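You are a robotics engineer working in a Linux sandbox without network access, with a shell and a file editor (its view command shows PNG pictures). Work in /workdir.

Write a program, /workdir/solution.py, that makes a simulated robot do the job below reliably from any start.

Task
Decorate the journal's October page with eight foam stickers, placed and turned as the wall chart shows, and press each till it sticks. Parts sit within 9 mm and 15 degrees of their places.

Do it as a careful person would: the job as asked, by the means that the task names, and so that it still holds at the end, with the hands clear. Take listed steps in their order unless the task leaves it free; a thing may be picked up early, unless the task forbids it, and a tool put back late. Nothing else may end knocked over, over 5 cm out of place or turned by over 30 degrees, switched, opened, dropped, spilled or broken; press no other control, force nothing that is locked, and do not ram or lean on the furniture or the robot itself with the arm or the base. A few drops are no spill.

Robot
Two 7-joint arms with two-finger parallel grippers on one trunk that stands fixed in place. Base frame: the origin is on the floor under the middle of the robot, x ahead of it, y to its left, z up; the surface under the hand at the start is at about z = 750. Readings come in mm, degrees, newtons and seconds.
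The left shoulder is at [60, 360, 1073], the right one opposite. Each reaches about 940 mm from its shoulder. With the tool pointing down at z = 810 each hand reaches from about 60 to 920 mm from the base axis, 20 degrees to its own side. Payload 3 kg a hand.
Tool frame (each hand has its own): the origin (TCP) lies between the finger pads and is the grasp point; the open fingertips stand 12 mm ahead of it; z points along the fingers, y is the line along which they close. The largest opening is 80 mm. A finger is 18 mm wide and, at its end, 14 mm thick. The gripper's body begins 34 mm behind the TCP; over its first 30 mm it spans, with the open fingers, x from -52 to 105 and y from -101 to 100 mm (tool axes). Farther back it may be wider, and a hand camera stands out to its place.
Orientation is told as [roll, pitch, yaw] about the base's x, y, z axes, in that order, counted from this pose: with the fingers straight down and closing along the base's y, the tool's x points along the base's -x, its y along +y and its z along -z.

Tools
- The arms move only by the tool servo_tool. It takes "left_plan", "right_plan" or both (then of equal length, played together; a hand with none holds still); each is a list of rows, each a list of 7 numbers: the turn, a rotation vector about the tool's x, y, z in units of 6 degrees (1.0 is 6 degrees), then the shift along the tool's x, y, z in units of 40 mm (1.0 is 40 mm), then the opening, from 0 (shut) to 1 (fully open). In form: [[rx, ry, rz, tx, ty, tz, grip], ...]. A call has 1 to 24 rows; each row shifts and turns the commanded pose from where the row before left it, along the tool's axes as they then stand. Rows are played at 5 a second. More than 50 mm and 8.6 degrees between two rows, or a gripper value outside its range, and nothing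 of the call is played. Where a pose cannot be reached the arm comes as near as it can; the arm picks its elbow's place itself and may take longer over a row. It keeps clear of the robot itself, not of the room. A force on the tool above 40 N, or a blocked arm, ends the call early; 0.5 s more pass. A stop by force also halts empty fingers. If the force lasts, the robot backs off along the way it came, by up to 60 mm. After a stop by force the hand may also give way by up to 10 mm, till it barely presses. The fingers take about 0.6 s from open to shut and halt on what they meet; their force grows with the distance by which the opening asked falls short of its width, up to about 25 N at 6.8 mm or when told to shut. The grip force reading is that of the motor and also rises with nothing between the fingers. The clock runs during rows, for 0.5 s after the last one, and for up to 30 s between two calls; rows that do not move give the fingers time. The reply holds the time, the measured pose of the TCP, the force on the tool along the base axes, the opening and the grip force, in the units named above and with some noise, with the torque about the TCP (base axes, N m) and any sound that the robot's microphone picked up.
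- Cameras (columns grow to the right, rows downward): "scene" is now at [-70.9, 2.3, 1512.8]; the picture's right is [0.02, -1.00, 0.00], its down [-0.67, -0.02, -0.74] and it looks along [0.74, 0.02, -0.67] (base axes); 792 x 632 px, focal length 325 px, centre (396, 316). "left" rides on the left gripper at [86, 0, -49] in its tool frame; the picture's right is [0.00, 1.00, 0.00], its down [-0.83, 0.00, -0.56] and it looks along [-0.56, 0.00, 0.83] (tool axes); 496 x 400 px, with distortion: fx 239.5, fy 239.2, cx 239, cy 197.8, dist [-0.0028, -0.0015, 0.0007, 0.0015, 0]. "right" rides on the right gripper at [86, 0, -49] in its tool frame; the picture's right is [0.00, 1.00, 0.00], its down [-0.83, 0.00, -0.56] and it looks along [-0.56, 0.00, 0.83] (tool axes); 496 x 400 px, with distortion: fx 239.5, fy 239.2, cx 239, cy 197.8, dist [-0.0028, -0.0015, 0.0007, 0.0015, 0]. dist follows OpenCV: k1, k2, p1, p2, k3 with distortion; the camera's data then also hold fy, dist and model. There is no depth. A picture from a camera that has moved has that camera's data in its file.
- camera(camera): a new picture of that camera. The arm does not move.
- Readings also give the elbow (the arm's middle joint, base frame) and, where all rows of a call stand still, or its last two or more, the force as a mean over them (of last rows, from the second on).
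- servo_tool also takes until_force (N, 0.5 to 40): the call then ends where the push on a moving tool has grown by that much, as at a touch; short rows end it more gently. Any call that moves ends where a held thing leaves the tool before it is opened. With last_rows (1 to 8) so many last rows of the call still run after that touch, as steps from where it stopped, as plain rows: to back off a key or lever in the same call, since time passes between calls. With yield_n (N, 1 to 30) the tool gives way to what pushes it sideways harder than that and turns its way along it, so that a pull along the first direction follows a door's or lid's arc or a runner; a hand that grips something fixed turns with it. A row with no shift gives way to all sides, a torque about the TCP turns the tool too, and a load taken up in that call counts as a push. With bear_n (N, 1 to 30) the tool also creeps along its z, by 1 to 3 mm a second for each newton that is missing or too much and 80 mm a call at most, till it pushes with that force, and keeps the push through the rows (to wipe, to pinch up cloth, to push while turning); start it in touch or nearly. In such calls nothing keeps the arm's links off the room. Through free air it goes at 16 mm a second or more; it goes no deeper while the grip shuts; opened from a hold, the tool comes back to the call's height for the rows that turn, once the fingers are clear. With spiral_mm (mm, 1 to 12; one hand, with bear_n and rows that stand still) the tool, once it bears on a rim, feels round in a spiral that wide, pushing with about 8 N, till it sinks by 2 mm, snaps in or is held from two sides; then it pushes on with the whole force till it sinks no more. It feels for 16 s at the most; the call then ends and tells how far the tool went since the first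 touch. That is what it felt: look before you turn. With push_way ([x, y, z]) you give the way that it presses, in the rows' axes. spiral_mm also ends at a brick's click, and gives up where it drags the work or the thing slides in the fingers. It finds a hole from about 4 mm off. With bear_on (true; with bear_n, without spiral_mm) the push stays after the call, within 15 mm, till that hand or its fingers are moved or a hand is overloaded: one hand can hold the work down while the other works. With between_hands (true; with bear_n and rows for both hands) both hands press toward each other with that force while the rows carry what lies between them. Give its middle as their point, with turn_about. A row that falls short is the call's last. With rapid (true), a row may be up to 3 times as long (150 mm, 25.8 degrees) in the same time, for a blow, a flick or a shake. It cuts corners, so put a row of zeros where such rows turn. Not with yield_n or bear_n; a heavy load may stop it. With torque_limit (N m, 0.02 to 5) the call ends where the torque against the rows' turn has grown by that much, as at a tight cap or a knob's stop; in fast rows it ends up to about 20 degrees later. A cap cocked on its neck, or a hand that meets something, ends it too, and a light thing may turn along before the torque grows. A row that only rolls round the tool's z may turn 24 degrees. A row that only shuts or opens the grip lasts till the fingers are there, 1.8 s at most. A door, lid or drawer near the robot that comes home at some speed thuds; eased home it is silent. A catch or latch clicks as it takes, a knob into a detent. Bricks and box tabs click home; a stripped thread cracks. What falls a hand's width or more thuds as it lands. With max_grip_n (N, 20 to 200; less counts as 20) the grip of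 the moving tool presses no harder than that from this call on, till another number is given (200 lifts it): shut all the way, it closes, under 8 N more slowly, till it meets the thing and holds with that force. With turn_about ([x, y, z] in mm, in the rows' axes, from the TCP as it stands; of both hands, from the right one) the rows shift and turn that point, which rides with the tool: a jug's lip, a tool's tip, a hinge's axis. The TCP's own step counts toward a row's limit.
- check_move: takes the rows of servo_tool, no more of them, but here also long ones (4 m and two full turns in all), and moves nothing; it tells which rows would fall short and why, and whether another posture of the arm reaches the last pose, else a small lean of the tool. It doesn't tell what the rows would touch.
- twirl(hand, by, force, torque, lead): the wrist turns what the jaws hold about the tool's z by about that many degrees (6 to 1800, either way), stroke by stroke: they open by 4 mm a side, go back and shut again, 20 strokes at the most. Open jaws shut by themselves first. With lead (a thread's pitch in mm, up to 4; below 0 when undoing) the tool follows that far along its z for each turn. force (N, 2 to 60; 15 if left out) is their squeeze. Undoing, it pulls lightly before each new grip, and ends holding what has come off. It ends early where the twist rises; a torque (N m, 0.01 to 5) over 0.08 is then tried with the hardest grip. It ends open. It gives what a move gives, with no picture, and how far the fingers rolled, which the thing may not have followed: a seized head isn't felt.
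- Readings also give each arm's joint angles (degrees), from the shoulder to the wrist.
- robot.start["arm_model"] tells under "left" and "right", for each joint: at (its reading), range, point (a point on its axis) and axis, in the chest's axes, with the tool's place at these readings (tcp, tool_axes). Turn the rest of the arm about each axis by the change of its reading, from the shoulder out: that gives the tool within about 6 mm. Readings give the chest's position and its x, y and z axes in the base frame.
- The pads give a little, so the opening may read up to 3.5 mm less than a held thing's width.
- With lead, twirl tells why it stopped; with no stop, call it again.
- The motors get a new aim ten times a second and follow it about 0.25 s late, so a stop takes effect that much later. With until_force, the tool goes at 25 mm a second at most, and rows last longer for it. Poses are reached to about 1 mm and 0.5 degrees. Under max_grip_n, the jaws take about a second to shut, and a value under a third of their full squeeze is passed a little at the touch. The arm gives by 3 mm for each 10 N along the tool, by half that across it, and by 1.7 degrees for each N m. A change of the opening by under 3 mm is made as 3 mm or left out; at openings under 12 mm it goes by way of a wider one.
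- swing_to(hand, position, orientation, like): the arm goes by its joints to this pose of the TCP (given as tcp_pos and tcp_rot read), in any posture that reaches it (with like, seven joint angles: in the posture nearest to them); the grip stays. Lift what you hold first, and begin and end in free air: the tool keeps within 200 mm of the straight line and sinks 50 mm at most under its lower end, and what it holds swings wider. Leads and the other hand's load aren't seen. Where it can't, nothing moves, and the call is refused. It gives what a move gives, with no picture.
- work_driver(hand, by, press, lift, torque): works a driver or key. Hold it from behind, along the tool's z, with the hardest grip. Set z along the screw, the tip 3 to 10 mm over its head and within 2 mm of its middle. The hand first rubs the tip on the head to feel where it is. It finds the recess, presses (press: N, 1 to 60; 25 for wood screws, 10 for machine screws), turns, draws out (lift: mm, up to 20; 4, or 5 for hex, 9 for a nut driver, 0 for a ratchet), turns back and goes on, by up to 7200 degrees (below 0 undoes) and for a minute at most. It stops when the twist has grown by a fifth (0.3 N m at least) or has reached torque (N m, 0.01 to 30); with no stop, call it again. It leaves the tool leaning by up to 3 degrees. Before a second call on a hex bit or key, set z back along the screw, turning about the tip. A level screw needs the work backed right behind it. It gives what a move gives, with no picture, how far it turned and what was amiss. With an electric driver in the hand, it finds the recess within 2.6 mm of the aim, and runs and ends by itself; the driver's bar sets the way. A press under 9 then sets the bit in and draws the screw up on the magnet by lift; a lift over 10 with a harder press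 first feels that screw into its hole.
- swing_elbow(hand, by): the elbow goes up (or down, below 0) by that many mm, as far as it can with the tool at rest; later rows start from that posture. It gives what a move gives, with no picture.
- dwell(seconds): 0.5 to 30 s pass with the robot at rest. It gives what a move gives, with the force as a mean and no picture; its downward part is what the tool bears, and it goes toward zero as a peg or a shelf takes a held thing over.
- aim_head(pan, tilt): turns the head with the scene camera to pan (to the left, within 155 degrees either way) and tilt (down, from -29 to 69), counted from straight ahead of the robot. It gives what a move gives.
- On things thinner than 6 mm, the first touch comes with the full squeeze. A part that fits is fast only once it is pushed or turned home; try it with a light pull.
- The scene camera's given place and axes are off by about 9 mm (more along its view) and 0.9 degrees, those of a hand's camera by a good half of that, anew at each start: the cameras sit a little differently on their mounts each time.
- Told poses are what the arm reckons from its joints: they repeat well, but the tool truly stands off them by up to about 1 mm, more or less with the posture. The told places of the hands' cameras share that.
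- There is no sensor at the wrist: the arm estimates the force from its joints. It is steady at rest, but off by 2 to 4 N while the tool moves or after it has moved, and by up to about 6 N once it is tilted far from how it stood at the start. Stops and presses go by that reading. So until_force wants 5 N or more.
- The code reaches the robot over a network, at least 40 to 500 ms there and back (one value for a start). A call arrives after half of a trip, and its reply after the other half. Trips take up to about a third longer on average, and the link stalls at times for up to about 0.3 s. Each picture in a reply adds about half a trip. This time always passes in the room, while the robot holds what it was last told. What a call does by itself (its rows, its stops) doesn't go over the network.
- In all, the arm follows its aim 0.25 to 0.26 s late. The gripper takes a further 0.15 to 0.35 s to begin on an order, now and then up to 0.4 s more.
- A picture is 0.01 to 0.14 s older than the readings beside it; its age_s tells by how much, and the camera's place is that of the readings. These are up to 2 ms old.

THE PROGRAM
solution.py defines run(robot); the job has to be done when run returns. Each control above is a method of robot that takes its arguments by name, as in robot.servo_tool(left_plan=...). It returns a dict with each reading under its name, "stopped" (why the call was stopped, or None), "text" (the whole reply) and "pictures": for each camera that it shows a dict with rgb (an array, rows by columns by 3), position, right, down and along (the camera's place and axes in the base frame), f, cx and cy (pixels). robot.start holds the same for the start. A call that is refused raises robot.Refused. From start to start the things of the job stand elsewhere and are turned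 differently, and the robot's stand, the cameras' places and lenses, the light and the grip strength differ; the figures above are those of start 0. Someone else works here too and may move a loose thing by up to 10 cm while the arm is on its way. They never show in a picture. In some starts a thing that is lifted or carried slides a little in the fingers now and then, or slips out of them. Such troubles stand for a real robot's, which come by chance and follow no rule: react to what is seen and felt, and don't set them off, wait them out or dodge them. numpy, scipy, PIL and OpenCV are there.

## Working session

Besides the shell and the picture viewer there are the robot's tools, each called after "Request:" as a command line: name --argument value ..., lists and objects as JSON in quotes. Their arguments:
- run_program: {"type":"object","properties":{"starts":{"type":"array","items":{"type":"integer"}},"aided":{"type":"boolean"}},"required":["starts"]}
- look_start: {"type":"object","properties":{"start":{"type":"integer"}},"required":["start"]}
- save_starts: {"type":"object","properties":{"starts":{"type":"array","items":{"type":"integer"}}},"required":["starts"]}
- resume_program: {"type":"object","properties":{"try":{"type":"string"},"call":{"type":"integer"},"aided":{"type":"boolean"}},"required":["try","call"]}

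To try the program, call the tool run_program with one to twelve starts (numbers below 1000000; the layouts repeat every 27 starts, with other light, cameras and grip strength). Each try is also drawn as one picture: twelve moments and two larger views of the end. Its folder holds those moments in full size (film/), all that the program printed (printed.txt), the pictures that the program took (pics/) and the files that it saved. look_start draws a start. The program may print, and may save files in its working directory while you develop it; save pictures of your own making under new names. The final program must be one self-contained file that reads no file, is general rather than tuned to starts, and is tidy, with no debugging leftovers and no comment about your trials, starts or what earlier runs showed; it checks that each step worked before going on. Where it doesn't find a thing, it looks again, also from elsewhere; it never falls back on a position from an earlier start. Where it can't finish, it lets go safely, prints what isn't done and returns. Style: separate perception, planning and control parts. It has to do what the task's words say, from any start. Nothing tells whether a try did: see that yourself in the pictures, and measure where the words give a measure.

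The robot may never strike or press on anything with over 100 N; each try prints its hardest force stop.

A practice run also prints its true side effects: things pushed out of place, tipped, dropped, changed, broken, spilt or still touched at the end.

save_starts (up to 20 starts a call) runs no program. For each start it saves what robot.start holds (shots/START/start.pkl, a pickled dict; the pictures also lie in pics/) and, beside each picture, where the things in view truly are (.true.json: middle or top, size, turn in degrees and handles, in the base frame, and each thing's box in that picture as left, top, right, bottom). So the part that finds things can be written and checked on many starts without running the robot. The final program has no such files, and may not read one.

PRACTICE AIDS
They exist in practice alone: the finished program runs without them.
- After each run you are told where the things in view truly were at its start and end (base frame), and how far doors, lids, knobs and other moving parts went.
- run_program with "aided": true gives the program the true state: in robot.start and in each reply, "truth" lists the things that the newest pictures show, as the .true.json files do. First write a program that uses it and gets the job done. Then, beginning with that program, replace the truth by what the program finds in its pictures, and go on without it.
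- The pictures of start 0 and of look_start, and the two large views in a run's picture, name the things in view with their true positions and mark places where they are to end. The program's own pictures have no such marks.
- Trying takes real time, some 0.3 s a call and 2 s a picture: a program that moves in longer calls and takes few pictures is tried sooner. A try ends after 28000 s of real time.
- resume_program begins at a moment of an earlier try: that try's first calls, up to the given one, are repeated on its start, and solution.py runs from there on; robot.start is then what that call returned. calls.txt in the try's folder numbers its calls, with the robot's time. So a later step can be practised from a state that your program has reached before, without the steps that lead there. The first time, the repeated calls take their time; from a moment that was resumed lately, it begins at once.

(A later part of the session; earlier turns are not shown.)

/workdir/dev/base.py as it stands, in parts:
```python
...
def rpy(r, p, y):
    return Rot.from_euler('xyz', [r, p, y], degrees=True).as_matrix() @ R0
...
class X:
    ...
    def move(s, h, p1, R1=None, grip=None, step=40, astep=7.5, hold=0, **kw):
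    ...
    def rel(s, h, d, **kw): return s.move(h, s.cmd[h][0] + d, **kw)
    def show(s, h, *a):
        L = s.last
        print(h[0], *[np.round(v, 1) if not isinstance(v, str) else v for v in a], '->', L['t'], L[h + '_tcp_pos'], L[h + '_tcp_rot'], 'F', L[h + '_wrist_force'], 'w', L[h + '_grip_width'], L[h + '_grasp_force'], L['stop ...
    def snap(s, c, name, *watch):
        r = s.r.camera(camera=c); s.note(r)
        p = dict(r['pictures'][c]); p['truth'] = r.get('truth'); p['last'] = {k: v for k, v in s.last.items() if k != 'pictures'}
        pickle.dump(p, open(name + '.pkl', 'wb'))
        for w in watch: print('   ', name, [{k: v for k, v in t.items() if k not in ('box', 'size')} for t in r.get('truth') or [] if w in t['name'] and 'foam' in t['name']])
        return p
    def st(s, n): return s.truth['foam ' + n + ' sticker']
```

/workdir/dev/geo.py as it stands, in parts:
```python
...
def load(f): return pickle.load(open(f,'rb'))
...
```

```bash
cd /workdir; sed -E "s/'left_mean force': \[[^]]*\],? ?//; s/'stops so far': '[^']*',? ?//; s/\{\}//g; s/'name': 'foam [a-z ]*', //; s/right_mean force/mean/; s/ +/ /g" runs/006_start0/printed.txt | cut -c1-250
```

```text
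l [ 500 450 1000] [0. 0. 0.] -> 2.0 [499.4, 450.3, 999.9] [-0.2, 0.1, -0.2] F [-1.2, 1.1, -1.6] w 80.0 0.1 
r [661. -78. 830.] [ 0. 0. -9.] -> 3.9 [661.1, -77.9, 830.1] [-0.2, -0.1, -8.7] F [-0.7, -0.4, 1.2] w 42.0 0.1 
r [721. -78. 800.] [ 0. 0. -9.] -> 5.3 [720.8, -78.3, 799.8] [-0.1, -0.1, -9.2] F [-1.0, -0.3, 0.4] w 42.0 0.0 {'mean': [-0.32, -0.06, 0.56]}
 strawberry_pre [{'centre': [721.0, -78.0, 780.0], 'yaw': -99.0, 'tilt': 0, 'foot_top_z': [778.0, 782.0]}]
r [721. -78. 784.] [ 0. 0. -9.] {'until_force': 5} -> 7.4 [721.2, -78.2, 790.3] [-0.1, -0.1, -9.2] F [0.4, 0.5, 0.4] w 42.0 0.0 stopped in row 7 (right hand): the force on the tool changed by as much as was asked; the commanded pose now lies on the r
r dwell -> 8.5 [721.2, -78.2, 790.3] [-0.1, -0.1, -9.2] F [-0.7, 0.0, 3.3] w 42.0 0.1 {'mean': [0.17, 0.41, 0.86]}
r [721. -78. 791.] [-0.1 -0.1 -9.2] -> 9.7 [721.2, -78.2, 790.3] [-0.1, -0.1, -9.2] F [0.5, 0.1, 0.5] w 42.0 0.0 {'mean': [0.26, 0.42, 0.72]}
r [721. -78. 791.] [-0.1 -0.1 -9.2] -> 11.4 [721.2, -78.1, 790.4] [-0.1, -0.1, -9.1] F [1.0, -0.7, 0.2] w 15.8 24.9 {'mean': [0.75, -0.24, 0.46]}
 strawberry_grip [{'centre': [721.0, -78.0, 780.0], 'yaw': -98.0, 'tilt': 0, 'foot_top_z': [778.0, 782.0]}]
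r [721. -78. 810.] [-0.1 -0.1 -9.2] -> 12.5 [720.6, -78.2, 809.8] [-0.1, -0.1, -9.2] F [0.0, 0.2, -0.3] w 15.8 25.2 
 strawberry_lift [{'centre': [721.0, -79.0, 800.0], 'yaw': -98.0, 'tilt': 0, 'foot_top_z': [798.0, 802.0]}]
r [520. -78. 810.] [0. 0. 0.] -> 14.3 [519.0, -78.5, 810.1] [0.2, 0.0, 0.1] F [-1.1, -0.7, -0.9] w 15.8 25.0 
r [520 232 810] [0. 0. 0.] -> 16.5 [519.4, 232.1, 810.4] [0.1, 0.0, 0.0] F [-0.7, 1.7, -0.4] w 15.8 25.4 
r [525 232 776] [0. 0. 0.] -> 17.6 [523.4, 231.9, 776.9] [0.2, 0.1, 0.1] F [1.0, 1.4, 0.3] w 15.8 24.6 {'mean': [0.79, 0.74, 0.03]}
 strawberry_over [{'centre': [523.0, 232.0, 767.0], 'yaw': -89.0, 'tilt': 0, 'foot_top_z': [765.0, 769.0]}]
r [525 232 762] [0. 0. 0.] {'until_force': 5} -> 19.8 [523.6, 232.4, 769.1] [0.2, 0.1, 0.1] F [0.2, 0.2, 2.2] w 15.8 24.7 stopped in row 7 (right hand): the force on the tool changed by as much as was asked; the commanded pose now lies on the row's l
r dwell -> 20.8 [523.7, 232.4, 769.1] [0.2, 0.1, 0.1] F [0.2, 0.4, 2.4] w 15.8 25.0 {'mean': [0.06, 0.25, 2.24]}
r [525. 232. 769.5] [0.2 0.1 0.1] -> 22.0 [525.3, 231.3, 769.5] [0.2, 0.1, 0.1] F [-1.4, 0.2, 0.9] w 15.8 25.1 {'mean': [-1.07, 0.11, 1.05]}
r [525. 232. 769.5] [0.2 0.1 0.1] -> 23.8 [525.3, 231.3, 769.5] [0.2, 0.1, 0.1] F [-1.0, 0.1, 1.0] w 39.7 0.1 {'mean': [-1.29, 0.03, 0.91]}
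r [525. 232. 784.5] [0.2 0.1 0.1] -> 24.7 [525.3, 231.2, 784.5] [0.2, 0.1, 0.1] F [-0.7, 0.2, 0.0] w 39.7 0.0 
 strawberry_down [{'centre': [526.0, 231.0, 759.0], 'yaw': -89.0, 'tilt': 0, 'foot_top_z': [757.0, 761.0]}]
r [525. 232. 784.5] [0.2 0.1 0.1] -> 26.2 [525.3, 231.2, 784.5] [0.2, 0.1, 0.1] F [-0.8, 0.1, 0.3] w 0.0 19.7 {'mean': [-0.66, 0.15, 0.17]}
r [525 232 774] [0.2 0.1 0.1] -> 27.3 [524.9, 231.7, 774.0] [0.2, 0.1, 0.1] F [-0.1, 0.2, 1.8] w 0.0 19.7 
r [525 232 774] [0.2 0.1 0.1] {'bear_n': 6} -> 29.7 [525.2, 231.8, 773.2] [0.2, 0.1, 0.1] F [-2.8, -1.4, 6.5] w 0.0 19.4 {'mean': [-2.24, -1.05, 5.37]}
t: 29.7 | left_tcp_pos: [499.3, 449.8, 1000.1] | left_tcp_rot: [0.0, 0.1, -0.1] | left_wrist_force: [-0.1, -1.3, -0.8] | left_mean force: [-0.08, -1.32, -0.79] | left_torque: [0.18, 0.01, 0.05] | left_grip_width: 80.0 | left_grasp_force: 0.1 | left_j
r [525 232 785] [0.2 0.1 0.1] -> 30.6 [525.1, 231.3, 781.9] [0.2, 0.1, 0.1] F [-1.2, 1.3, -1.9] w 0.0 19.7 
r [525. 232. 785.] [0.2 0.1 0.1] -> 32.0 [525.2, 231.4, 782.1] [0.2, 0.1, 0.1] F [-1.2, 1.1, -1.7] w 40.1 0.1 {'mean': [-1.32, 1.08, -1.68]}
 strawberry_pressed [{'centre': [526.0, 231.0, 759.0], 'yaw': -89.0, 'tilt': 0, 'foot_top_z': [757.0, 761.0]}]
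r [525 232 770] [0.2 0.1 0.1] -> 33.5 [525.3, 232.3, 769.2] [0.2, 0.0, 0.1] F [-2.1, 1.1, 4.4] w 39.9 0.0 
r [525. 232. 770.] [0.2 0.1 0.1] -> 35.0 [525.8, 232.2, 769.2] [0.1, 0.0, 0.1] F [0.0, -1.6, 4.4] w 15.8 25.5 {'mean': [-0.76, -1.1, 4.38]}
r [525. 232. 778.] [0.2 0.1 0.1] {'until_force': 6} -> 37.2 [524.7, 231.9, 775.1] [0.2, 0.0, 0.1] F [-1.4, -0.7, 0.0] w 15.8 25.0 
 strawberry_pulled [{'centre': [525.0, 232.0, 765.0], 'yaw': -89.0, 'tilt': 0, 'foot_top_z': [763.0, 767.0]}]
r [525 232 770] [0.2 0.1 0.1] -> 38.8 [525.1, 232.1, 769.4] [0.2, 0.0, 0.1] F [-2.7, -2.0, 4.0] w 15.8 24.7 
r [525. 232. 770.] [0.2 0.1 0.1] -> 40.6 [525.1, 232.1, 769.4] [0.2, 0.0, 0.1] F [-0.8, -0.1, -0.4] w 39.5 0.0 {'mean': [-0.72, -0.11, -0.15]}
r [525 232 820] [0.2 0.1 0.1] -> 41.8 [524.7, 231.8, 817.4] [0.2, 0.0, 0.1] F [-0.2, 1.0, 0.2] w 39.7 0.1 
 strawberry_end [{'centre': [525.0, 232.0, 759.0], 'yaw': -89.0, 'tilt': 0, 'foot_top_z': [757.0, 761.0]}]
r [520 232 830] [0.2 0.1 0.1] -> 42.8 [520.1, 231.6, 826.9] [0.2, 0.0, 0.1] F [-1.9, 1.0, -0.4] w 39.7 0.0 
r [ 520 -100 830] [0.2 0.1 0.1] -> 45.1 [519.6, -100.0, 827.7] [0.4, -0.1, 0.2] F [-0.5, 2.3, 1.6] w 39.7 0.1 
r [ 653. -133. 830.] [ 0. 0. -8.] -> 46.5 [653.7, -133.5, 827.4] [0.0, 0.0, -8.0] F [-1.0, -0.3, 1.4] w 42.8 0.0 
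r [ 713. -133. 800.] [ 0. 0. -8.] -> 47.8 [712.7, -132.9, 797.3] [-0.1, 0.0, -7.9] F [-0.5, 0.3, -0.1] w 42.8 0.0 {'mean': [-0.12, 0.4, 0.52]}
 cupcake_pre [{'centre': [713.0, -133.0, 780.0], 'yaw': -98.0, 'tilt': 0, 'foot_top_z': [778.0, 782.0]}]
r [ 713. -133. 784.] [ 0. 0. -8.] {'until_force': 5} -> 49.6 [713.0, -133.1, 790.2] [-0.1, 0.0, -7.9] F [-2.5, -0.8, 4.7] w 42.8 0.1 stopped in row 6 (right hand): the force on the tool changed by as much as was asked; the commanded pose now lies on 
r dwell -> 50.7 [713.0, -133.1, 790.2] [-0.1, 0.0, -7.9] F [0.1, -0.5, 0.2] w 42.8 0.1 {'mean': [-0.25, -0.51, 0.57]}
r [ 713. -133. 791.] [-0.1 0. -7.9] -> 51.8 [713.1, -132.9, 791.3] [-0.1, 0.0, -7.9] F [-0.8, -0.2, 0.3] w 42.8 0.0 {'mean': [-0.7, -0.19, 0.32]}
r [ 713. -133. 791.] [-0.1 0. -7.9] -> 53.4 [713.1, -132.9, 791.3] [-0.1, 0.0, -7.9] F [0.3, -0.4, 0.7] w 16.0 25.6 {'mean': [-0.02, -0.23, 0.53]}
 cupcake_grip [{'centre': [723.0, -136.0, 781.0], 'yaw': -101.0, 'tilt': 4, 'foot_top_z': [778.0, 784.0]}]
r [ 713. -133. 810.] [-0.1 0. -7.9] -> 54.5 [712.5, -132.3, 810.0] [-0.1, 0.0, -7.9] F [1.3, -0.1, -0.4] w 16.0 24.8 
 cupcake_lift [{'centre': [723.0, -135.0, 799.0], 'yaw': -101.0, 'tilt': 4, 'foot_top_z': [796.0, 802.0]}]
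r [ 520. -133. 810.] [0. 0. 0.] -> 56.3 [519.6, -132.1, 810.7] [-0.1, 0.2, 0.0] F [0.6, 0.3, 0.9] w 16.0 25.1 
r [520 184 810] [0. 0. 0.] -> 58.4 [520.3, 184.6, 809.6] [-0.1, 0.0, -0.1] F [0.0, -0.3, 1.3] w 16.0 24.8 
r [530 184 776] [0. 0. 0.] -> 59.6 [530.0, 184.3, 776.0] [-0.1, -0.1, -0.1] F [0.3, -0.1, 1.4] w 16.0 25.1 {'mean': [0.17, -0.17, 0.58]}
 cupcake_over [{'centre': [540.0, 183.0, 765.0], 'yaw': -93.0, 'tilt': 4, 'foot_top_z': [762.0, 768.0]}]
r [530 184 762] [0. 0. 0.] {'until_force': 5} -> 61.8 [530.2, 184.5, 769.5] [-0.1, -0.1, -0.1] F [-0.1, 1.0, 0.7] w 16.0 25.0 stopped in row 8 (right hand): the force on the tool changed by as much as was asked; the commanded pose now lies on the row
r dwell -> 62.8 [530.2, 184.5, 769.5] [-0.1, -0.1, -0.1] F [-0.4, 0.9, 0.7] w 16.0 24.9 {'mean': [-0.32, 0.9, 0.93]}
r [530. 184. 769.5] [-0.1 -0.1 -0.1] -> 64.0 [530.2, 184.5, 769.5] [-0.1, -0.1, -0.1] F [-0.2, 0.8, 0.7] w 16.0 24.8 {'mean': [-0.31, 0.83, 0.78]}
r [530. 184. 769.5] [-0.1 -0.1 -0.1] -> 65.5 [530.1, 183.5, 769.6] [-0.1, -0.1, -0.1] F [0.4, 0.9, 0.8] w 39.9 0.0 {'mean': [0.34, 1.13, 1.03]}
r [530. 184. 784.5] [-0.1 -0.1 -0.1] -> 66.5 [529.8, 183.8, 784.5] [-0.1, -0.1, -0.1] F [0.1, -0.2, -0.1] w 39.9 0.2 
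 cupcake_down [{'centre': [541.0, 182.0, 759.0], 'yaw': -93.0, 'tilt': 0, 'foot_top_z': [757.0, 761.0]}]
r [530. 184. 784.5] [-0.1 -0.1 -0.1] -> 68.0 [529.8, 183.9, 784.5] [-0.1, -0.1, -0.1] F [0.2, -0.3, -0.2] w 0.0 20.1 {'mean': [0.15, -0.24, -0.48]}
r [530 184 774] [-0.1 -0.1 -0.1] -> 69.1 [530.1, 184.0, 773.8] [-0.1, -0.1, -0.1] F [-1.5, 0.1, 3.3] w 0.0 20.0 
r [530 184 774] [-0.1 -0.1 -0.1] {'bear_n': 12} -> 71.5 [530.6, 184.6, 772.3] [0.1, -0.3, -0.1] F [-1.5, -1.4, 11.6] w 0.0 19.5 {'mean': [-2.11, -1.43, 10.26]}

r [530 184 785] [ 0.1 -0.3 -0.1] -> 72.4 [529.3, 183.4, 778.6] [0.1, 0.1, -0.1] F [0.4, 0.4, -0.3] w 0.0 19.7 
r [530. 184. 785.] [ 0.1 -0.3 -0.1] -> 73.8 [529.3, 183.6, 779.2] [0.1, 0.1, -0.1] F [-1.8, -1.0, 0.7] w 40.1 0.2 {'mean': [-1.17, -0.73, 0.29]}
 cupcake_pressed [{'centre': [541.0, 183.0, 759.0], 'yaw': -93.0, 'tilt': 0, 'foot_top_z': [757.0, 761.0]}]
r [530 184 770] [ 0.1 -0.3 -0.1] -> 75.2 [529.1, 183.4, 769.1] [0.1, 0.0, -0.1] F [-3.4, -4.0, 10.9] w 40.3 1.0 
r [530. 184. 770.] [ 0.1 -0.3 -0.1] -> 76.6 [530.8, 183.6, 769.2] [0.2, -0.2, -0.1] F [-0.7, -2.4, 10.2] w 15.8 24.8 {'mean': [-1.45, -3.23, 10.55]}
r [530. 184. 778.] [ 0.1 -0.3 -0.1] {'until_force': 6} -> 78.8 [529.8, 183.2, 772.5] [0.2, 0.0, -0.1] F [-0.3, 1.0, 0.3] w 15.8 25.0 
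 cupcake_pulled [{'centre': [541.0, 182.0, 762.0], 'yaw': -91.0, 'tilt': 0, 'foot_top_z': [760.0, 764.0]}]
r [530 184 770] [ 0.1 -0.3 -0.1] -> 80.4 [530.4, 183.9, 769.1] [0.2, -0.1, -0.1] F [-1.9, -2.7, 9.5] w 15.8 24.9 
r [530. 184. 770.] [ 0.1 -0.3 -0.1] -> 82.4 [530.5, 183.8, 769.2] [0.1, 0.0, -0.1] F [-0.2, -0.8, 1.5] w 39.7 0.1 {'mean': [-0.23, -0.82, 1.52]}
r [530 184 820] [ 0.1 -0.3 -0.1] -> 83.5 [529.5, 183.5, 814.6] [0.1, 0.0, -0.1] F [-0.5, -0.3, 0.1] w 39.7 0.0 
 cupcake_end [{'centre': [541.0, 182.0, 759.0], 'yaw': -91.0, 'tilt': 0, 'foot_top_z': [757.0, 761.0]}]
r [520 184 830] [ 0.1 -0.3 -0.1] -> 84.4 [520.0, 182.8, 824.1] [0.1, 0.0, -0.1] F [1.2, -0.9, -0.2] w 39.7 0.1 
r [ 520 -100 830] [ 0.1 -0.3 -0.1] -> 86.6 [520.4, -101.2, 825.3] [0.3, -0.1, 0.0] F [0.0, 0.4, 2.0] w 39.7 0.0 
r [721. -87. 830.] [ 0. 0. -8.] -> 88.3 [721.1, -88.0, 823.6] [-0.4, 0.4, -7.8] F [-1.2, -0.4, -0.1] w 42.8 0.1 
r [781. -87. 800.] [ 0. 0. -8.] -> 89.7 [780.9, -87.6, 794.0] [-0.3, 0.2, -7.7] F [-0.7, -0.6, 2.6] w 42.8 0.1 {'mean': [-0.17, -0.25, 1.48]}
 cheesecake_pre [{'centre': [781.0, -87.0, 780.0], 'yaw': -98.0, 'tilt': 0, 'foot_top_z': [778.0, 782.0]}]
r [781. -87. 784.] [ 0. 0. -8.] {'until_force': 5} -> 91.3 [781.6, -87.1, 790.4] [-0.2, 0.2, -7.7] F [0.2, 0.3, 1.2] w 42.8 0.2 stopped in row 5 (right hand): the force on the tool changed by as much as was asked; the commanded pose now lies on the r
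r dwell -> 92.3 [781.6, -87.1, 790.4] [-0.3, 0.2, -7.7] F [0.0, 0.6, 1.5] w 42.8 0.1 {'mean': [-0.1, 0.34, 1.68]}
r [781. -87. 791.] [-0.2 0.2 -7.7] -> 93.5 [780.6, -87.1, 790.5] [-0.3, 0.2, -7.7] F [0.5, 0.3, 1.6] w 42.8 0.1 {'mean': [0.27, 0.39, 1.57]}
r [781. -87. 791.] [-0.2 0.2 -7.7] -> 95.6 [780.4, -87.4, 790.7] [-0.3, 0.2, -7.7] F [0.9, 0.9, -0.4] w 19.6 20.5 {'mean': [0.5, 0.74, 0.64]}
 cheesecake_grip [{'centre': [780.0, -88.0, 780.0], 'yaw': -98.0, 'tilt': 0, 'foot_top_z': [778.0, 782.0]}]
r [781. -87. 810.] [-0.2 0.2 -7.7] -> 96.7 [780.7, -87.5, 809.8] [-0.3, 0.2, -7.7] F [-0.8, 0.3, 1.3] w 19.6 20.2 
 cheesecake_lift [{'centre': [780.0, -88.0, 799.0], 'yaw': -98.0, 'tilt': 0, 'foot_top_z': [797.0, 801.0]}]
r [520. -87. 810.] [0. 0. 0.] -> 98.7 [519.7, -86.2, 810.6] [-0.1, 0.1, -0.4] F [0.0, 0.1, 2.3] w 19.6 20.0 
r [520 190 810] [0. 0. 0.] -> 100.7 [521.4, 191.8, 811.0] [-0.1, 0.1, -0.4] F [-0.7, 0.0, 1.1] w 19.6 20.0 
r [575 190 776] [0. 0. 0.] -> 102.0 [575.3, 190.8, 777.0] [0.2, 0.2, -0.3] F [-0.7, 0.4, 0.4] w 19.6 20.6 {'mean': [-0.04, 0.51, 0.81]}
 cheesecake_over [{'centre': [575.0, 191.0, 767.0], 'yaw': -90.0, 'tilt': 1, 'foot_top_z': [764.0, 769.0]}]
r [575 190 762] [0. 0. 0.] {'until_force': 5} -> 104.1 [575.8, 190.7, 769.4] [0.2, 0.2, -0.3] F [-0.4, -1.1, 1.2] w 19.6 20.4 stopped in row 7 (right hand): the force on the tool changed by as much as was asked; the commanded pose now lies on the row
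r dwell -> 105.2 [575.8, 190.7, 769.4] [0.2, 0.2, -0.3] F [-0.6, -0.8, 1.2] w 19.6 20.2 {'mean': [-0.57, -0.92, 1.16]}
r [575. 190. 769.5] [ 0.2 0.2 -0.3] -> 106.3 [575.2, 190.2, 769.2] [0.2, 0.2, -0.3] F [-0.5, 0.4, 2.2] w 19.6 21.0 {'mean': [-0.31, 0.01, 2.11]}
r [575. 190. 769.5] [ 0.2 0.2 -0.3] -> 108.1 [575.1, 190.2, 769.2] [0.3, 0.2, -0.3] F [-0.7, 0.7, 2.0] w 40.5 0.1 {'mean': [-0.51, 0.59, 2.15]}
r [575. 190. 784.5] [ 0.2 0.2 -0.3] -> 109.1 [575.1, 190.0, 784.5] [0.3, 0.2, -0.3] F [-0.3, -0.6, -0.1] w 40.5 0.0 
 cheesecake_down [{'centre': [575.0, 190.0, 759.0], 'yaw': -90.0, 'tilt': 0, 'foot_top_z': [757.0, 761.0]}]
r [575. 190. 784.5] [ 0.2 0.2 -0.3] -> 110.6 [575.0, 190.1, 784.3] [0.2, 0.2, -0.3] F [-0.4, -0.1, -0.1] w 0.0 17.4 {'mean': [-0.37, -0.25, -0.01]}
r [575 190 774] [ 0.2 0.2 -0.3] -> 111.8 [574.8, 190.5, 774.5] [0.2, 0.2, -0.3] F [-1.8, -0.7, 1.5] w 0.0 16.9 
r [575 190 774] [ 0.2 0.2 -0.3] {'bear_n': 20} -> 113.3 [576.0, 191.7, 773.0] [0.3, -0.1, -0.3] F [-0.7, -1.4, 2.6] w 0.4 0.1 stopped in row 5 (right hand): the force on the tool passed its limit at 60 N (the readings are from after the stop); the co

r [575 190 785] [ 0.3 -0.1 -0.3] -> 114.2 [575.2, 189.6, 783.0] [0.3, 0.0, -0.3] F [0.1, 0.1, -0.7] w 0.0 0.1 
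r [575. 190. 785.] [ 0.3 -0.1 -0.3] -> 115.6 [575.2, 189.8, 783.4] [0.4, -0.1, -0.3] F [0.1, 0.1, -0.3] w 40.1 0.0 {'mean': [-0.04, 0.16, -0.42], }
 cheesecake_pressed [{'centre': [576.0, 191.0, 759.0], 'yaw': -90.0, 'tilt': 0, 'foot_top_z': [757.0, 761.0]}]
r [575 190 770] [ 0.3 -0.1 -0.3] -> 117.1 [575.3, 190.0, 769.2] [0.3, -0.1, -0.3] F [-1.2, -0.9, 5.1] w 40.1 0.2 
r [575. 190. 770.] [ 0.3 -0.1 -0.3] -> 118.7 [575.4, 189.8, 769.2] [0.2, -0.1, -0.4] F [-0.1, -0.3, 5.7] w 18.8 25.2 {'mean': [-0.3, -0.41, 5.48], }
r [575. 190. 778.] [ 0.3 -0.1 -0.3] {'until_force': 6} -> 120.8 [575.0, 190.2, 776.5] [0.3, -0.1, -0.3] F [-0.9, -0.1, 0.1] w 18.8 24.5 
 cheesecake_pulled [{'centre': [575.0, 190.0, 766.0], 'yaw': -90.0, 'tilt': 0, 'foot_top_z': [764.0, 768.0]}]
r [575 190 770] [ 0.3 -0.1 -0.3] -> 122.5 [575.3, 190.4, 769.0] [0.3, -0.1, -0.3] F [-0.6, 0.3, 3.0] w 18.8 25.3 
r [575. 190. 770.] [ 0.3 -0.1 -0.3] -> 124.0 [575.2, 189.9, 769.0] [0.2, -0.1, -0.4] F [-1.5, 1.9, 3.6] w 39.5 0.1 {'mean': [-1.12, 1.76, 3.53], }
r [575 190 820] [ 0.3 -0.1 -0.3] -> 125.2 [574.9, 190.1, 818.4] [0.3, -0.1, -0.3] F [-1.5, -0.8, -0.6] w 39.9 0.1 
 cheesecake_end [{'centre': [575.0, 189.0, 759.0], 'yaw': -90.0, 'tilt': 0, 'foot_top_z': [757.0, 761.0]}]
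r [520 190 830] [ 0.3 -0.1 -0.3] -> 126.3 [519.8, 189.9, 828.1] [0.3, -0.2, -0.4] F [1.1, -0.9, 0.8] w 39.9 0.0 
r [ 520 -100 830] [ 0.3 -0.1 -0.3] -> 128.4 [519.6, -99.4, 828.1] [0.5, -0.2, -0.3] F [-0.8, -0.1, 0.2] w 39.9 0.1 
```

```bash
cd /workdir && cat > dev/crop.py <<'EOF'
import sys, pickle, cv2, numpy as np
out, cols = sys.argv[1], int(sys.argv[2])
ims=[]
for p in sys.argv[3:]:
    im=cv2.cvtColor(pickle.load(open(p,'rb'))['rgb'], cv2.COLOR_RGB2BGR)[::-1,::-1][20:170,160:350]
    im=np.clip(cv2.resize(im,None,fx=2.6,fy=2.6,interpolation=cv2.INTER_CUBIC)*1.3,0,255).astype(np.uint8)
    cv2.putText(im,p.split('/')[-1][:-4],(4,14),0,0.5,(0,255,255),1); ims.append(im)
while len(ims)%cols: ims.append(ims[0]*0)
cv2.imwrite(out,np.vstack([np.hstack(ims[i:i+cols]) for i in range(0,len(ims),cols)]))
EOF
R=runs/006_start0; python3 dev/crop.py view/a.png 3 $R/{strawberry,cupcake,cheesecake}_{grip,over,down}.pkl; grep -o "stopped in row 7 (right hand): the force on the tool changed[^{]*" $R/printed.txt | head -1;  grep -o "{'stopped in[^}]*" $R/printed.txt | head -2
```

```text
stopped in row 7 (right hand): the force on the tool changed by as much as was asked; the commanded pose now lies on the row's line, as far along as the tool got 
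{'stopped in row 7 (right hand)': "the force on the tool changed by as much as was asked; the commanded pose now lies on the row's line, as far along as the tool got"
{'stopped in row 7 (right hand)': "the force on the tool changed by as much as was asked; the commanded pose now lies on the row's line, as far along as the tool got"
```

View /workdir/view/a.png

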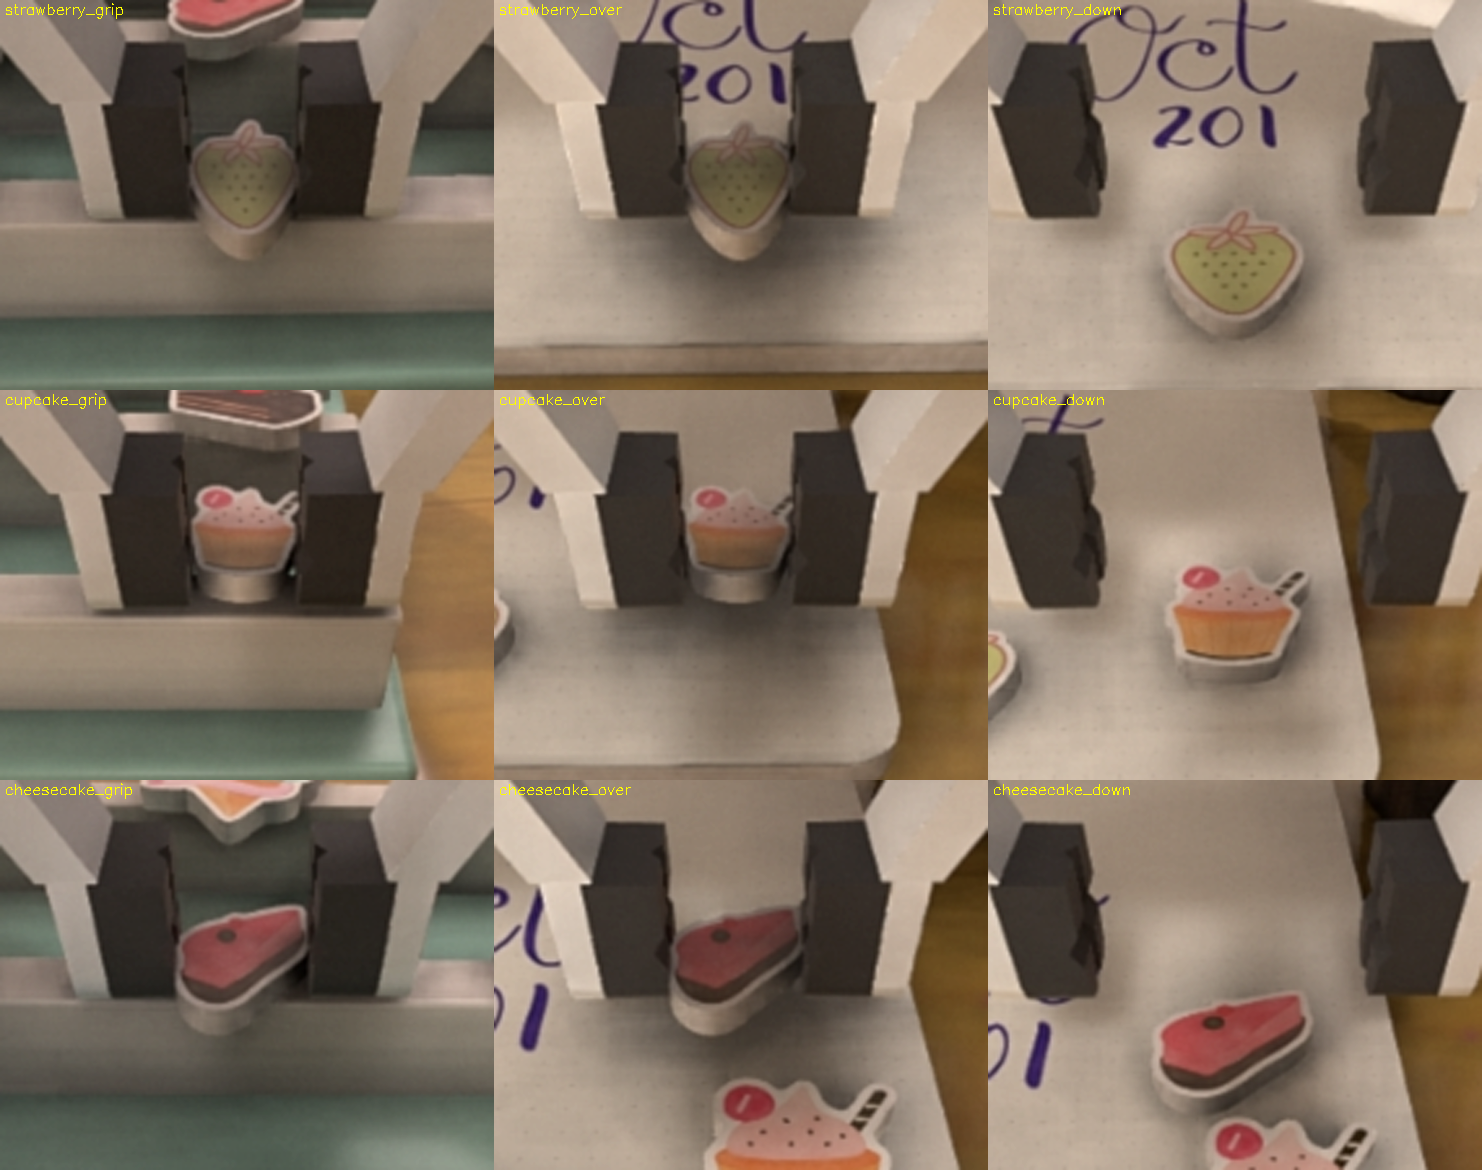

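```bash
cd /workdir && python3 - <<'EOF'
s=open('dev/base.py').read()
i=s.index("    def show"); j=s.index("    def snap")
s=s[:i]+'''    def show(s, h, *a):
        L = s.last
        if s.quiet: return
        extra = {k: v for k, v in L.items() if k not in s.r.start and not any(w in k for w in ('joints allow', 'mean force', 'stop'))}
        print(h[0], np.round(a[0], 1) if not isinstance(a[0], str) else a[0], '->', L['t'], L[h + '_tcp_pos'], 'F', L.get(h + '_mean force', L[h + '_wrist_force']), 'w', L[h + '_grip_width'], L[h + '_grasp_force'], (L['stopped'] or '')[:70], extra or '')
    quiet = False
'''+s[j:]
s=s.replace("[{k: v for k, v in t.items() if k not in ('box', 'size')} for","[[v for k, v in t.items() if k not in ('box', 'size', 'name')] for")
open('dev/base.py','w').write(s)
EOF
cat > dev/e3.py <<'EOF'
def run(robot):
    x = X(robot); h = 'right'
    x.quiet = True
    x.move('left', [500, 450, 1000], rpy(0, 0, 0))
    name = 'strawberry'; tgt = (540, 215)
    t = x.st(name); c = np.array(t['centre']); yaw = t['yaw'] + 90
    x.move(h, [c[0] - 60, c[1], 830], rpy(0, 0, yaw), grip=0.45)
    x.move(h, [c[0], c[1], 800], hold=2)
    x.move(h, [c[0], c[1], 791], step=4, hold=1)
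    x.quiet = False
    for w in (27, 23.5, 20):
        x.rel(h, [0, 0, 0], grip=w / 80, hold=3)
    x.snap(h, 'grip', name)
    x.move(h, [c[0], c[1], 810], step=10); x.snap(h, name + '_lift', name)
    x.quiet = True
    x.move(h, [520, c[1], 810], rpy(0, 0, 0))
    x.move(h, [520, tgt[1], 810])
    x.move(h, [tgt[0], tgt[1], 776], hold=2)
    x.move(h, [tgt[0], tgt[1], 770.3], step=2, hold=2)
    x.rel(h, [0, 0, 0], grip=0.5, hold=2)
    x.snap(h, 'down', name)
    sgn = 1
    for depth, rows in [(None, 0), (1.5, 4), (3, 8), (5, 12), (8, 20)]:
        c = np.array(x.st(name)['centre'])
        print('--- press', depth, rows)
        if depth:
            x.quiet = True
            x.move(h, [c[0], c[1], 780], step=10); x.rel(h, [0, 0, 0], grip=0, hold=1)
            x.move(h, [c[0], c[1], 774], step=3)
            x.quiet = False
            x.move(h, [c[0], c[1], 773.2 - depth], step=1, hold=3)
            x.rel(h, [0, 0, 0], hold=rows)
            x.quiet = True
            x.move(h, [c[0], c[1], 780], step=3); x.rel(h, [0, 0, 0], grip=0.5, hold=1)
            x.snap(h, f'pressed{depth}', name); c = np.array(x.st(name)['centre'])
            x.move(h, [c[0], c[1], 770.3], step=3, hold=1)
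        x.quiet = False
        x.move(h, [c[0], c[1] + sgn * 7, 770.3], step=2, hold=3)
        for d in (10, 13, 16):
            x.move(h, [c[0], c[1] + sgn * d, 770.3], step=1, hold=3)
        x.quiet = True
        x.move(h, [c[0], c[1] + sgn * 7, 770.3], step=3, hold=1)
        x.snap(h, f'nudged{depth}', name)
        sgn = -sgn
EOF
cat dev/base.py dev/e3.py > solution.py
```

```text
(no output)
```

Request:
run_program --starts '[0]' --aided true

```text
start 0: the program ran to its end; ended at 116 s after 82 calls; force stops 0; side effects: none; picture: runs/007_start0/film.png
truly, at the start (base frame, mm): foam ice cream sticker middle [848.0, -97.0, 780.0], turned -99.0 degrees; foam donut sticker middle [730.0, -22.0, 780.0], turned -99.0 degrees; foam ice lolly sticker middle [789.0, -31.0, 780.0], turned -99.0 degrees; foam macaron sticker middle [856.0, -41.0, 780.0], turned -99.0 degrees; foam cupcake sticker middle [713.0, -133.0, 780.0], turned -99.0 degrees; foam cheesecake sticker middle [781.0, -86.0, 780.0], turned -99.0 degrees; foam chocolate cake sticker middle [772.0, -142.0, 780.0], turned -99.0 degrees; foam strawberry sticker middle [721.0, -78.0, 780.0], turned -99.0 degrees; thermal printer design dial middle [629.0, -252.0, 807.0], turned to -0.0 degrees (shut -45.0, open 45.0); print key middle [627.0, -280.0, 802.0], slid to -0.0 (shut 0.0, open 2.0); thermal printer power switch middle [625.0, -299.0, 805.0], slid to 0.0 (shut 0.0, open 10.0); thermal printer lid middle [699.0, -280.0, 805.0], turned to -0.0 degrees (shut 0.0, open 105.0); thermal printer middle [642.0, -280.0, 778.0], turned -90.0 degrees; magenta gel pen cap middle [658.0, 103.0, 885.0], turned 67.0 degrees; pink highlighter cap middle [675.0, 135.0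, 866.0], turned 77.0 degrees; grey fineliner cap middle [704.0, 147.0, 879.0], turned 170.0 degrees
truly, at the end (base frame, mm): foam ice cream sticker middle [848.0, -97.0, 780.0], turned -98.0 degrees; foam donut sticker middle [729.0, -23.0, 780.0], turned -98.0 degrees; foam ice lolly sticker middle [789.0, -32.0, 780.0], turned -98.0 degrees; foam macaron sticker middle [856.0, -41.0, 780.0], turned -98.0 degrees; foam cupcake sticker middle [713.0, -134.0, 780.0], turned -98.0 degrees; foam cheesecake sticker middle [781.0, -87.0, 780.0], turned -98.0 degrees; foam chocolate cake sticker middle [772.0, -142.0, 780.0], turned -98.0 degrees; foam strawberry sticker middle [541.0, 219.0, 759.0], turned -99.0 degrees; october page middle [605.0, 235.0, 757.0], turned to -0.0 degrees (shut 0.0, open 178.0); blank page middle [605.0, 235.0, 756.0], turned to -0.0 degrees (shut 0.0, open 178.0); bullet journal middle [605.0, 236.0, 753.0], turned -91.0 degrees; tracker page middle [608.0, 311.0, 761.0], turned to -1.0 degrees (shut 0.0, open 124.0); striped planet sticker middle [524.0, 336.0, 766.0], turned -91.0 degrees; tracker page fold middle [608.0, 323.0, 764.0], turned to 0.2 degrees (shut 0.0, open 60.0); slim teal star sticker middle [542.0, 350.0, 766.0], turned -91.0 degrees; coral sunburst sticker middle [522.0, 362.0, 765.0], turned -91.0 degrees
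truly, parts that move: thermal printer design dial turns from -45 (shut) to 45 (open) degrees: -0 at the start, -0 to -0 on the way, -0 at the end; print key slides from 0 (shut) to 2 (open) mm: -0 at the start, -0 to -0 on the way, -0 at the end; thermal printer power switch slides from 0 (shut) to 10 (open) mm: 0 at the start, 0 to 0 on the way, 0 at the end; thermal printer lid turns from 0 (shut) to 105 (open) degrees: -0 at the start, -0 to -0 on the way, -0 at the end; sticker pack end flap turns from 0 (shut) to 178 (open) degrees: -0 at the start, -0 to -0 on the way, -0 at the end; sticker sheet fold turns from 0 (shut) to 70 (open) degrees: -0 at the start, -0 to -0 on the way, -0 at the end; october page turns from 0 (shut) to 178 (open) degrees: -0 at the start, -0 to 0.1 on the way, -0 at the end; tracker page turns from 0 (shut) to 124 (open) degrees: -0.3 at the start, -1 to -0.3 on the way, -1 at the end
0.0 18.5  
    pressed1.5 [[[541.0, 221.0, 759.0], -91.0, 0, [757.0, 761.0]]]
r [541.  214.  770.3] -> 42.5 [540.5, 214.1, 770.5] F [-0.24, 1.02, 0.81] w 40.1 0.0  
r [541.  211.  770.3] -> 44.2 [540.4, 210.6, 770.0] F [0.26, 0.43, 2.05] w 40.1 0.0  
r [541.  208.  770.3] -> 46.0 [540.6, 207.0, 770.4] F [-1.15, 0.36, 1.57] w 40.1 0.1  
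r [541.  205.  770.3] -> 47.8 [540.2, 204.6, 770.3] F [-1.14, 1.0, 0.2] w 40.1 0.2  
    nudged1.5 [[[541.0, 212.0, 759.0], -95.0, 0, [757.0, 761.0]]]
--- press 3 8
r [541.  212.  770.2] -> 54.5 [540.3, 211.2, 773.1] F [-1.61, -2.81, 7.83] w 0.0 19.6  
r [541.  212.  770.2] -> 56.9 [540.4, 211.3, 773.1] F [-1.52, -2.69, 7.82] w 0.0 19.0  
    pressed3 [[[541.0, 212.0, 759.0], -95.0, 0, [757.0, 761.0]]]
r [541.  219.  770.3] -> 63.4 [540.2, 218.5, 770.2] F [0.13, 0.29, -0.3] w 40.1 0.0  
r [541.  222.  770.3] -> 65.2 [540.4, 221.6, 770.4] F [0.56, -0.92, 1.04] w 40.1 0.2  
r [541.  225.  770.3] -> 67.0 [540.5, 224.9, 770.7] F [-0.7, -0.59, 0.0] w 40.1 0.0  
r [541.  228.  770.3] -> 68.7 [540.7, 227.5, 770.5] F [-0.42, -1.28, -0.61] w 40.1 0.1  
    nudged3 [[[541.0, 219.0, 759.0], -94.0, 0, [757.0, 761.0]]]
--- press 5 12
r [541.  219.  768.2] -> 75.7 [540.7, 219.1, 773.0] F [-2.57, -1.38, 10.08] w 0.0 19.7  
r [541.  219.  768.2] -> 78.8 [540.7, 219.2, 773.0] F [-2.55, -1.28, 10.08] w 0.0 19.3  
    pressed5 [[[541.0, 220.0, 759.0], -94.0, 0, [757.0, 761.0]]]
r [541.  213.  770.3] -> 85.1 [540.5, 212.4, 770.2] F [0.4, 0.07, 0.85] w 40.1 0.0  
r [541.  210.  770.3] -> 86.9 [540.4, 209.3, 769.9] F [-0.56, 0.54, 0.14] w 40.1 0.0  
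r [541.  207.  770.3] -> 88.7 [540.5, 206.1, 770.0] F [0.95, 0.7, -0.77] w 40.1 0.0  
r [541.  204.  770.3] -> 90.4 [540.5, 203.0, 770.0] F [-0.34, 0.62, 2.11] w 40.1 0.0  
    nudged5 [[[541.0, 211.0, 759.0], -98.0, 0, [757.0, 761.0]]]
--- press 8 20
r [541.  211.  765.2] -> 97.9 [541.4, 211.4, 773.0] F [-0.75, -1.89, 13.98] w 0.0 19.9  
r [541.  211.  765.2] -> 102.7 [541.5, 211.5, 773.0] F [-0.67, -2.08, 14.08] w 0.0 19.2  
    pressed8 [[[541.0, 212.0, 759.0], -98.0, 0, [757.0, 761.0]]]
r [541.  219.  770.3] -> 109.2 [540.7, 218.0, 769.8] F [-1.65, -1.56, 1.77] w 40.1 0.1  
r [541.  222.  770.3] -> 111.0 [540.3, 220.8, 769.8] F [0.19, -0.88, 0.6] w 40.3 0.7  
r [541.  225.  770.3] -> 112.8 [540.1, 223.7, 770.0] F [-0.57, -1.74, -0.07] w 40.3 0.1  
r [541.  228.  770.3] -> 114.5 [540.3, 226.9, 770.0] F [0.71, -0.65, 1.29] w 40.1 0.3  
    nudged8 [[[541.0, 219.0, 759.0], -99.0, 0, [757.0, 761.0]]]
```

```bash
cd /workdir && cat $(ls -d runs/* | tail -1)/printed.txt | cut -c1-200
```

```text
r [721. -78. 791.] -> 8.4 [721.1, -78.2, 791.4] F [1.02, 0.17, 1.41] w 27.2 0.0  
r [721. -78. 791.] -> 9.8 [721.0, -78.3, 791.4] F [0.71, 0.58, 1.35] w 23.4 0.3  
r [721. -78. 791.] -> 11.3 [721.1, -78.3, 790.9] F [0.54, 1.01, 1.35] w 16.7 16.2 stopped in row 4 (right hand): the held thing left the tool; the comma 
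    grip [[[722.0, -79.0, 780.0], -103.0, 0, [778.0, 782.0]]]
r [721. -78. 810.] -> 12.4 [720.7, -78.5, 809.6] F [-0.4, -0.7, -0.1] w 21.3 3.1  
    strawberry_lift [[[722.0, -79.0, 799.0], -103.0, 0, [797.0, 801.0]]]
    down [[[541.0, 214.0, 759.0], -94.0, 0, [757.0, 761.0]]]
--- press None 0
r [541.  221.  770.3] -> 22.9 [540.3, 220.3, 770.5] F [-0.07, -0.52, 0.77] w 40.3 0.1  
r [541.  224.  770.3] -> 24.8 [540.2, 223.5, 770.5] F [-0.19, -0.49, 0.58] w 40.3 0.0  
r [541.  227.  770.3] -> 26.7 [540.7, 226.8, 770.3] F [-1.04, -0.97, 1.43] w 40.3 0.0  
r [541.  230.  770.3] -> 28.5 [540.7, 229.0, 769.9] F [-1.02, -0.06, 0.32] w 40.3 0.0  
    nudgedNone [[[541.0, 221.0, 759.0], -91.0, 0, [757.0, 761.0]]]
--- press 1.5 4
r [541.  221.  771.7] -> 34.8 [540.8, 220.6, 773.1] F [-2.76, -0.38, 4.74] w 0.0 18.8  
r [541.  221.  771.7] -> 36.4 [540.8, 220.6, 773.1] F [-2.73, -0.34, 4.8] w 0.0 18.5  
    pressed1.5 [[[541.0, 221.0, 759.0], -91.0, 0, [757.0, 761.0]]]
r [541.  214.  770.3] -> 42.5 [540.5, 214.1, 770.5] F [-0.24, 1.02, 0.81] w 40.1 0.0  
r [541.  211.  770.3] -> 44.2 [540.4, 210.6, 770.0] F [0.26, 0.43, 2.05] w 40.1 0.0  
r [541.  208.  770.3] -> 46.0 [540.6, 207.0, 770.4] F [-1.15, 0.36, 1.57] w 40.1 0.1  
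r [541.  205.  770.3] -> 47.8 [540.2, 204.6, 770.3] F [-1.14, 1.0, 0.2] w 40.1 0.2  
    nudged1.5 [[[541.0, 212.0, 759.0], -95.0, 0, [757.0, 761.0]]]
--- press 3 8
r [541.  212.  770.2] -> 54.5 [540.3, 211.2, 773.1] F [-1.61, -2.81, 7.83] w 0.0 19.6  
r [541.  212.  770.2] -> 56.9 [540.4, 211.3, 773.1] F [-1.52, -2.69, 7.82] w 0.0 19.0  
    pressed3 [[[541.0, 212.0, 759.0], -95.0, 0, [757.0, 761.0]]]
r [541.  219.  770.3] -> 63.4 [540.2, 218.5, 770.2] F [0.13, 0.29, -0.3] w 40.1 0.0  
r [541.  222.  770.3] -> 65.2 [540.4, 221.6, 770.4] F [0.56, -0.92, 1.04] w 40.1 0.2  
r [541.  225.  770.3] -> 67.0 [540.5, 224.9, 770.7] F [-0.7, -0.59, 0.0] w 40.1 0.0  
r [541.  228.  770.3] -> 68.7 [540.7, 227.5, 770.5] F [-0.42, -1.28, -0.61] w 40.1 0.1  
    nudged3 [[[541.0, 219.0, 759.0], -94.0, 0, [757.0, 761.0]]]
--- press 5 12
r [541.  219.  768.2] -> 75.7 [540.7, 219.1, 773.0] F [-2.57, -1.38, 10.08] w 0.0 19.7  
r [541.  219.  768.2] -> 78.8 [540.7, 219.2, 773.0] F [-2.55, -1.28, 10.08] w 0.0 19.3  
    pressed5 [[[541.0, 220.0, 759.0], -94.0, 0, [757.0, 761.0]]]
r [541.  213.  770.3] -> 85.1 [540.5, 212.4, 770.2] F [0.4, 0.07, 0.85] w 40.1 0.0  
r [541.  210.  770.3] -> 86.9 [540.4, 209.3, 769.9] F [-0.56, 0.54, 0.14] w 40.1 0.0  
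r [541.  207.  770.3] -> 88.7 [540.5, 206.1, 770.0] F [0.95, 0.7, -0.77] w 40.1 0.0  
r [541.  204.  770.3] -> 90.4 [540.5, 203.0, 770.0] F [-0.34, 0.62, 2.11] w 40.1 0.0  
    nudged5 [[[541.0, 211.0, 759.0], -98.0, 0, [757.0, 761.0]]]
--- press 8 20
r [541.  211.  765.2] -> 97.9 [541.4, 211.4, 773.0] F [-0.75, -1.89, 13.98] w 0.0 19.9  
r [541.  211.  765.2] -> 102.7 [541.5, 211.5, 773.0] F [-0.67, -2.08, 14.08] w 0.0 19.2  
    pressed8 [[[541.0, 212.0, 759.0], -98.0, 0, [757.0, 761.0]]]
r [541.  219.  770.3] -> 109.2 [540.7, 218.0, 769.8] F [-1.65, -1.56, 1.77] w 40.1 0.1  
r [541.  222.  770.3] -> 111.0 [540.3, 220.8, 769.8] F [0.19, -0.88, 0.6] w 40.3 0.7  
r [541.  225.  770.3] -> 112.8 [540.1, 223.7, 770.0] F [-0.57, -1.74, -0.07] w 40.3 0.1  
r [541.  228.  770.3] -> 114.5 [540.3, 226.9, 770.0] F [0.71, -0.65, 1.29] w 40.1 0.3  
    nudged8 [[[541.0, 219.0, 759.0], -99.0, 0, [757.0, 761.0]]]
```

```bash
cd /workdir && python3 - <<'EOF'
import pickle,glob,os
for f in sorted(glob.glob('runs/007_start0/*.pkl'),key=os.path.getmtime):
    p=pickle.load(open(f,'rb'))
    print(p['last']['t'],f.split('/')[-1],[(t['name'][:14],t['centre'],t.get('yaw')) for t in p['truth'] if t['name'] in('bullet journal','october page','foam strawberry sticker','striped planet sticker','sticker rack')])
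p=pickle.load(open('runs/007_start0/grip.pkl','rb')); print(p['last']['stopped'])
EOF
```

```text
11.3 grip.pkl [('foam strawberr', [722.0, -79.0, 780.0], -103.0), ('sticker rack', [785.0, -87.0, 764.0], -98.0)]
12.4 strawberry_lift.pkl [('foam strawberr', [722.0, -79.0, 799.0], -103.0), ('sticker rack', [785.0, -87.0, 764.0], -98.0)]
20.9 down.pkl [('foam strawberr', [541.0, 214.0, 759.0], -94.0), ('october page', [605.0, 229.0, 757.0], None), ('bullet journal', [605.0, 230.0, 753.0], -90.0), ('striped planet', [521.0, 329.0, 766.0], -90.0)]
29.9 nudgedNone.pkl [('foam strawberr', [541.0, 221.0, 759.0], -91.0), ('october page', [605.0, 229.0, 757.0], None), ('bullet journal', [605.0, 230.0, 753.0], -90.0), ('striped planet', [521.0, 329.0, 766.0], -90.0)]
38.9 pressed1.5.pkl [('foam strawberr', [541.0, 221.0, 759.0], -91.0), ('october page', [605.0, 229.0, 757.0], None), ('bullet journal', [605.0, 230.0, 753.0], -90.0), ('striped planet', [521.0, 329.0, 766.0], -90.0)]
49.2 nudged1.5.pkl [('foam strawberr', [541.0, 212.0, 759.0], -95.0), ('october page', [605.0, 229.0, 757.0], None), ('bullet journal', [605.0, 230.0, 753.0], -90.0), ('striped planet', [521.0, 329.0, 766.0], -90.0)]
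59.8 pressed3.pkl [('foam strawberr', [541.0, 212.0, 759.0], -95.0), ('october page', [605.0, 229.0, 757.0], None), ('bullet journal', [605.0, 230.0, 753.0], -90.0), ('striped planet', [521.0, 329.0, 766.0], -90.0)]
70.1 nudged3.pkl [('foam strawberr', [541.0, 219.0, 759.0], -94.0), ('october page', [605.0, 229.0, 757.0], None), ('bullet journal', [605.0, 230.0, 753.0], -90.0), ('striped planet', [521.0, 329.0, 766.0], -90.0)]
81.5 pressed5.pkl [('foam strawberr', [541.0, 220.0, 759.0], -94.0), ('october page', [605.0, 229.0, 757.0], None), ('bullet journal', [605.0, 230.0, 753.0], -90.0), ('striped planet', [521.0, 329.0, 766.0], -90.0)]
91.8 nudged5.pkl [('foam strawberr', [541.0, 211.0, 759.0], -98.0), ('october page', [605.0, 229.0, 757.0], None), ('bullet journal', [605.0, 230.0, 753.0], -90.0), ('striped planet', [521.0, 329.0, 766.0], -90.0)]
105.6 pressed8.pkl [('foam strawberr', [541.0, 212.0, 759.0], -98.0), ('october page', [605.0, 229.0, 757.0], None), ('bullet journal', [605.0, 230.0, 753.0], -90.0), ('striped planet', [521.0, 329.0, 766.0], -90.0)]
115.9 nudged8.pkl [('foam strawberr', [541.0, 219.0, 759.0], -99.0), ('october page', [605.0, 235.0, 757.0], None), ('bullet journal', [605.0, 236.0, 753.0], -91.0), ('striped planet', [524.0, 336.0, 766.0], -91.0)]
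stopped in row 4 (right hand): the held thing left the tool; the commanded pose is now the measured one
```

```bash
cd /workdir && cat > dev/e4.py <<'EOF'
def run(robot):
    x = X(robot); h = 'right'
    x.quiet = True
    x.move('left', [500, 450, 1000], rpy(0, 0, 0))
    for name, off, W in [('strawberry', 3, 24), ('cupcake', 5, 26), ('chocolate cake', 0, 31)]:
        t = x.st(name); c = np.array(t['centre']); yaw = t['yaw'] + 90
        c = c + off * np.array([np.cos(np.radians(yaw)), np.sin(np.radians(yaw)), 0])
        x.move(h, [c[0], c[1], 830], rpy(0, 0, yaw), grip=(W + 10) / 80)
        x.move(h, [c[0], c[1], 800], hold=2)
        x.move(h, [c[0], c[1], 791], step=4, hold=1)
        for under, nrow in [(2, 1), (3, 1), (4, 1), (6, 1), (4, 5), (5, 8), (8, 8)]:
            out = []
            rows = [[0.] * 6 + [(W + 10 - (10 + under) * (i + 1) / nrow) / 80] for i in range(nrow)]
            for k in range(4):
                r = robot.servo_tool(right_plan=rows); rows = rows[-1:]
                out.append((r['t'], r['right_grip_width'], r['right_grasp_force'], 'STOP' if r['stopped'] else ''))
            print(name, 'ask', W - under, 'rows', nrow, out)
            x.rel(h, [0, 0, 0], grip=(W + 10) / 80, hold=1)
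        x.snap(h, name, name)
        x.move(h, [c[0], c[1], 830])
EOF
cat dev/base.py dev/e4.py > solution.py
```

```text
(no output)
```

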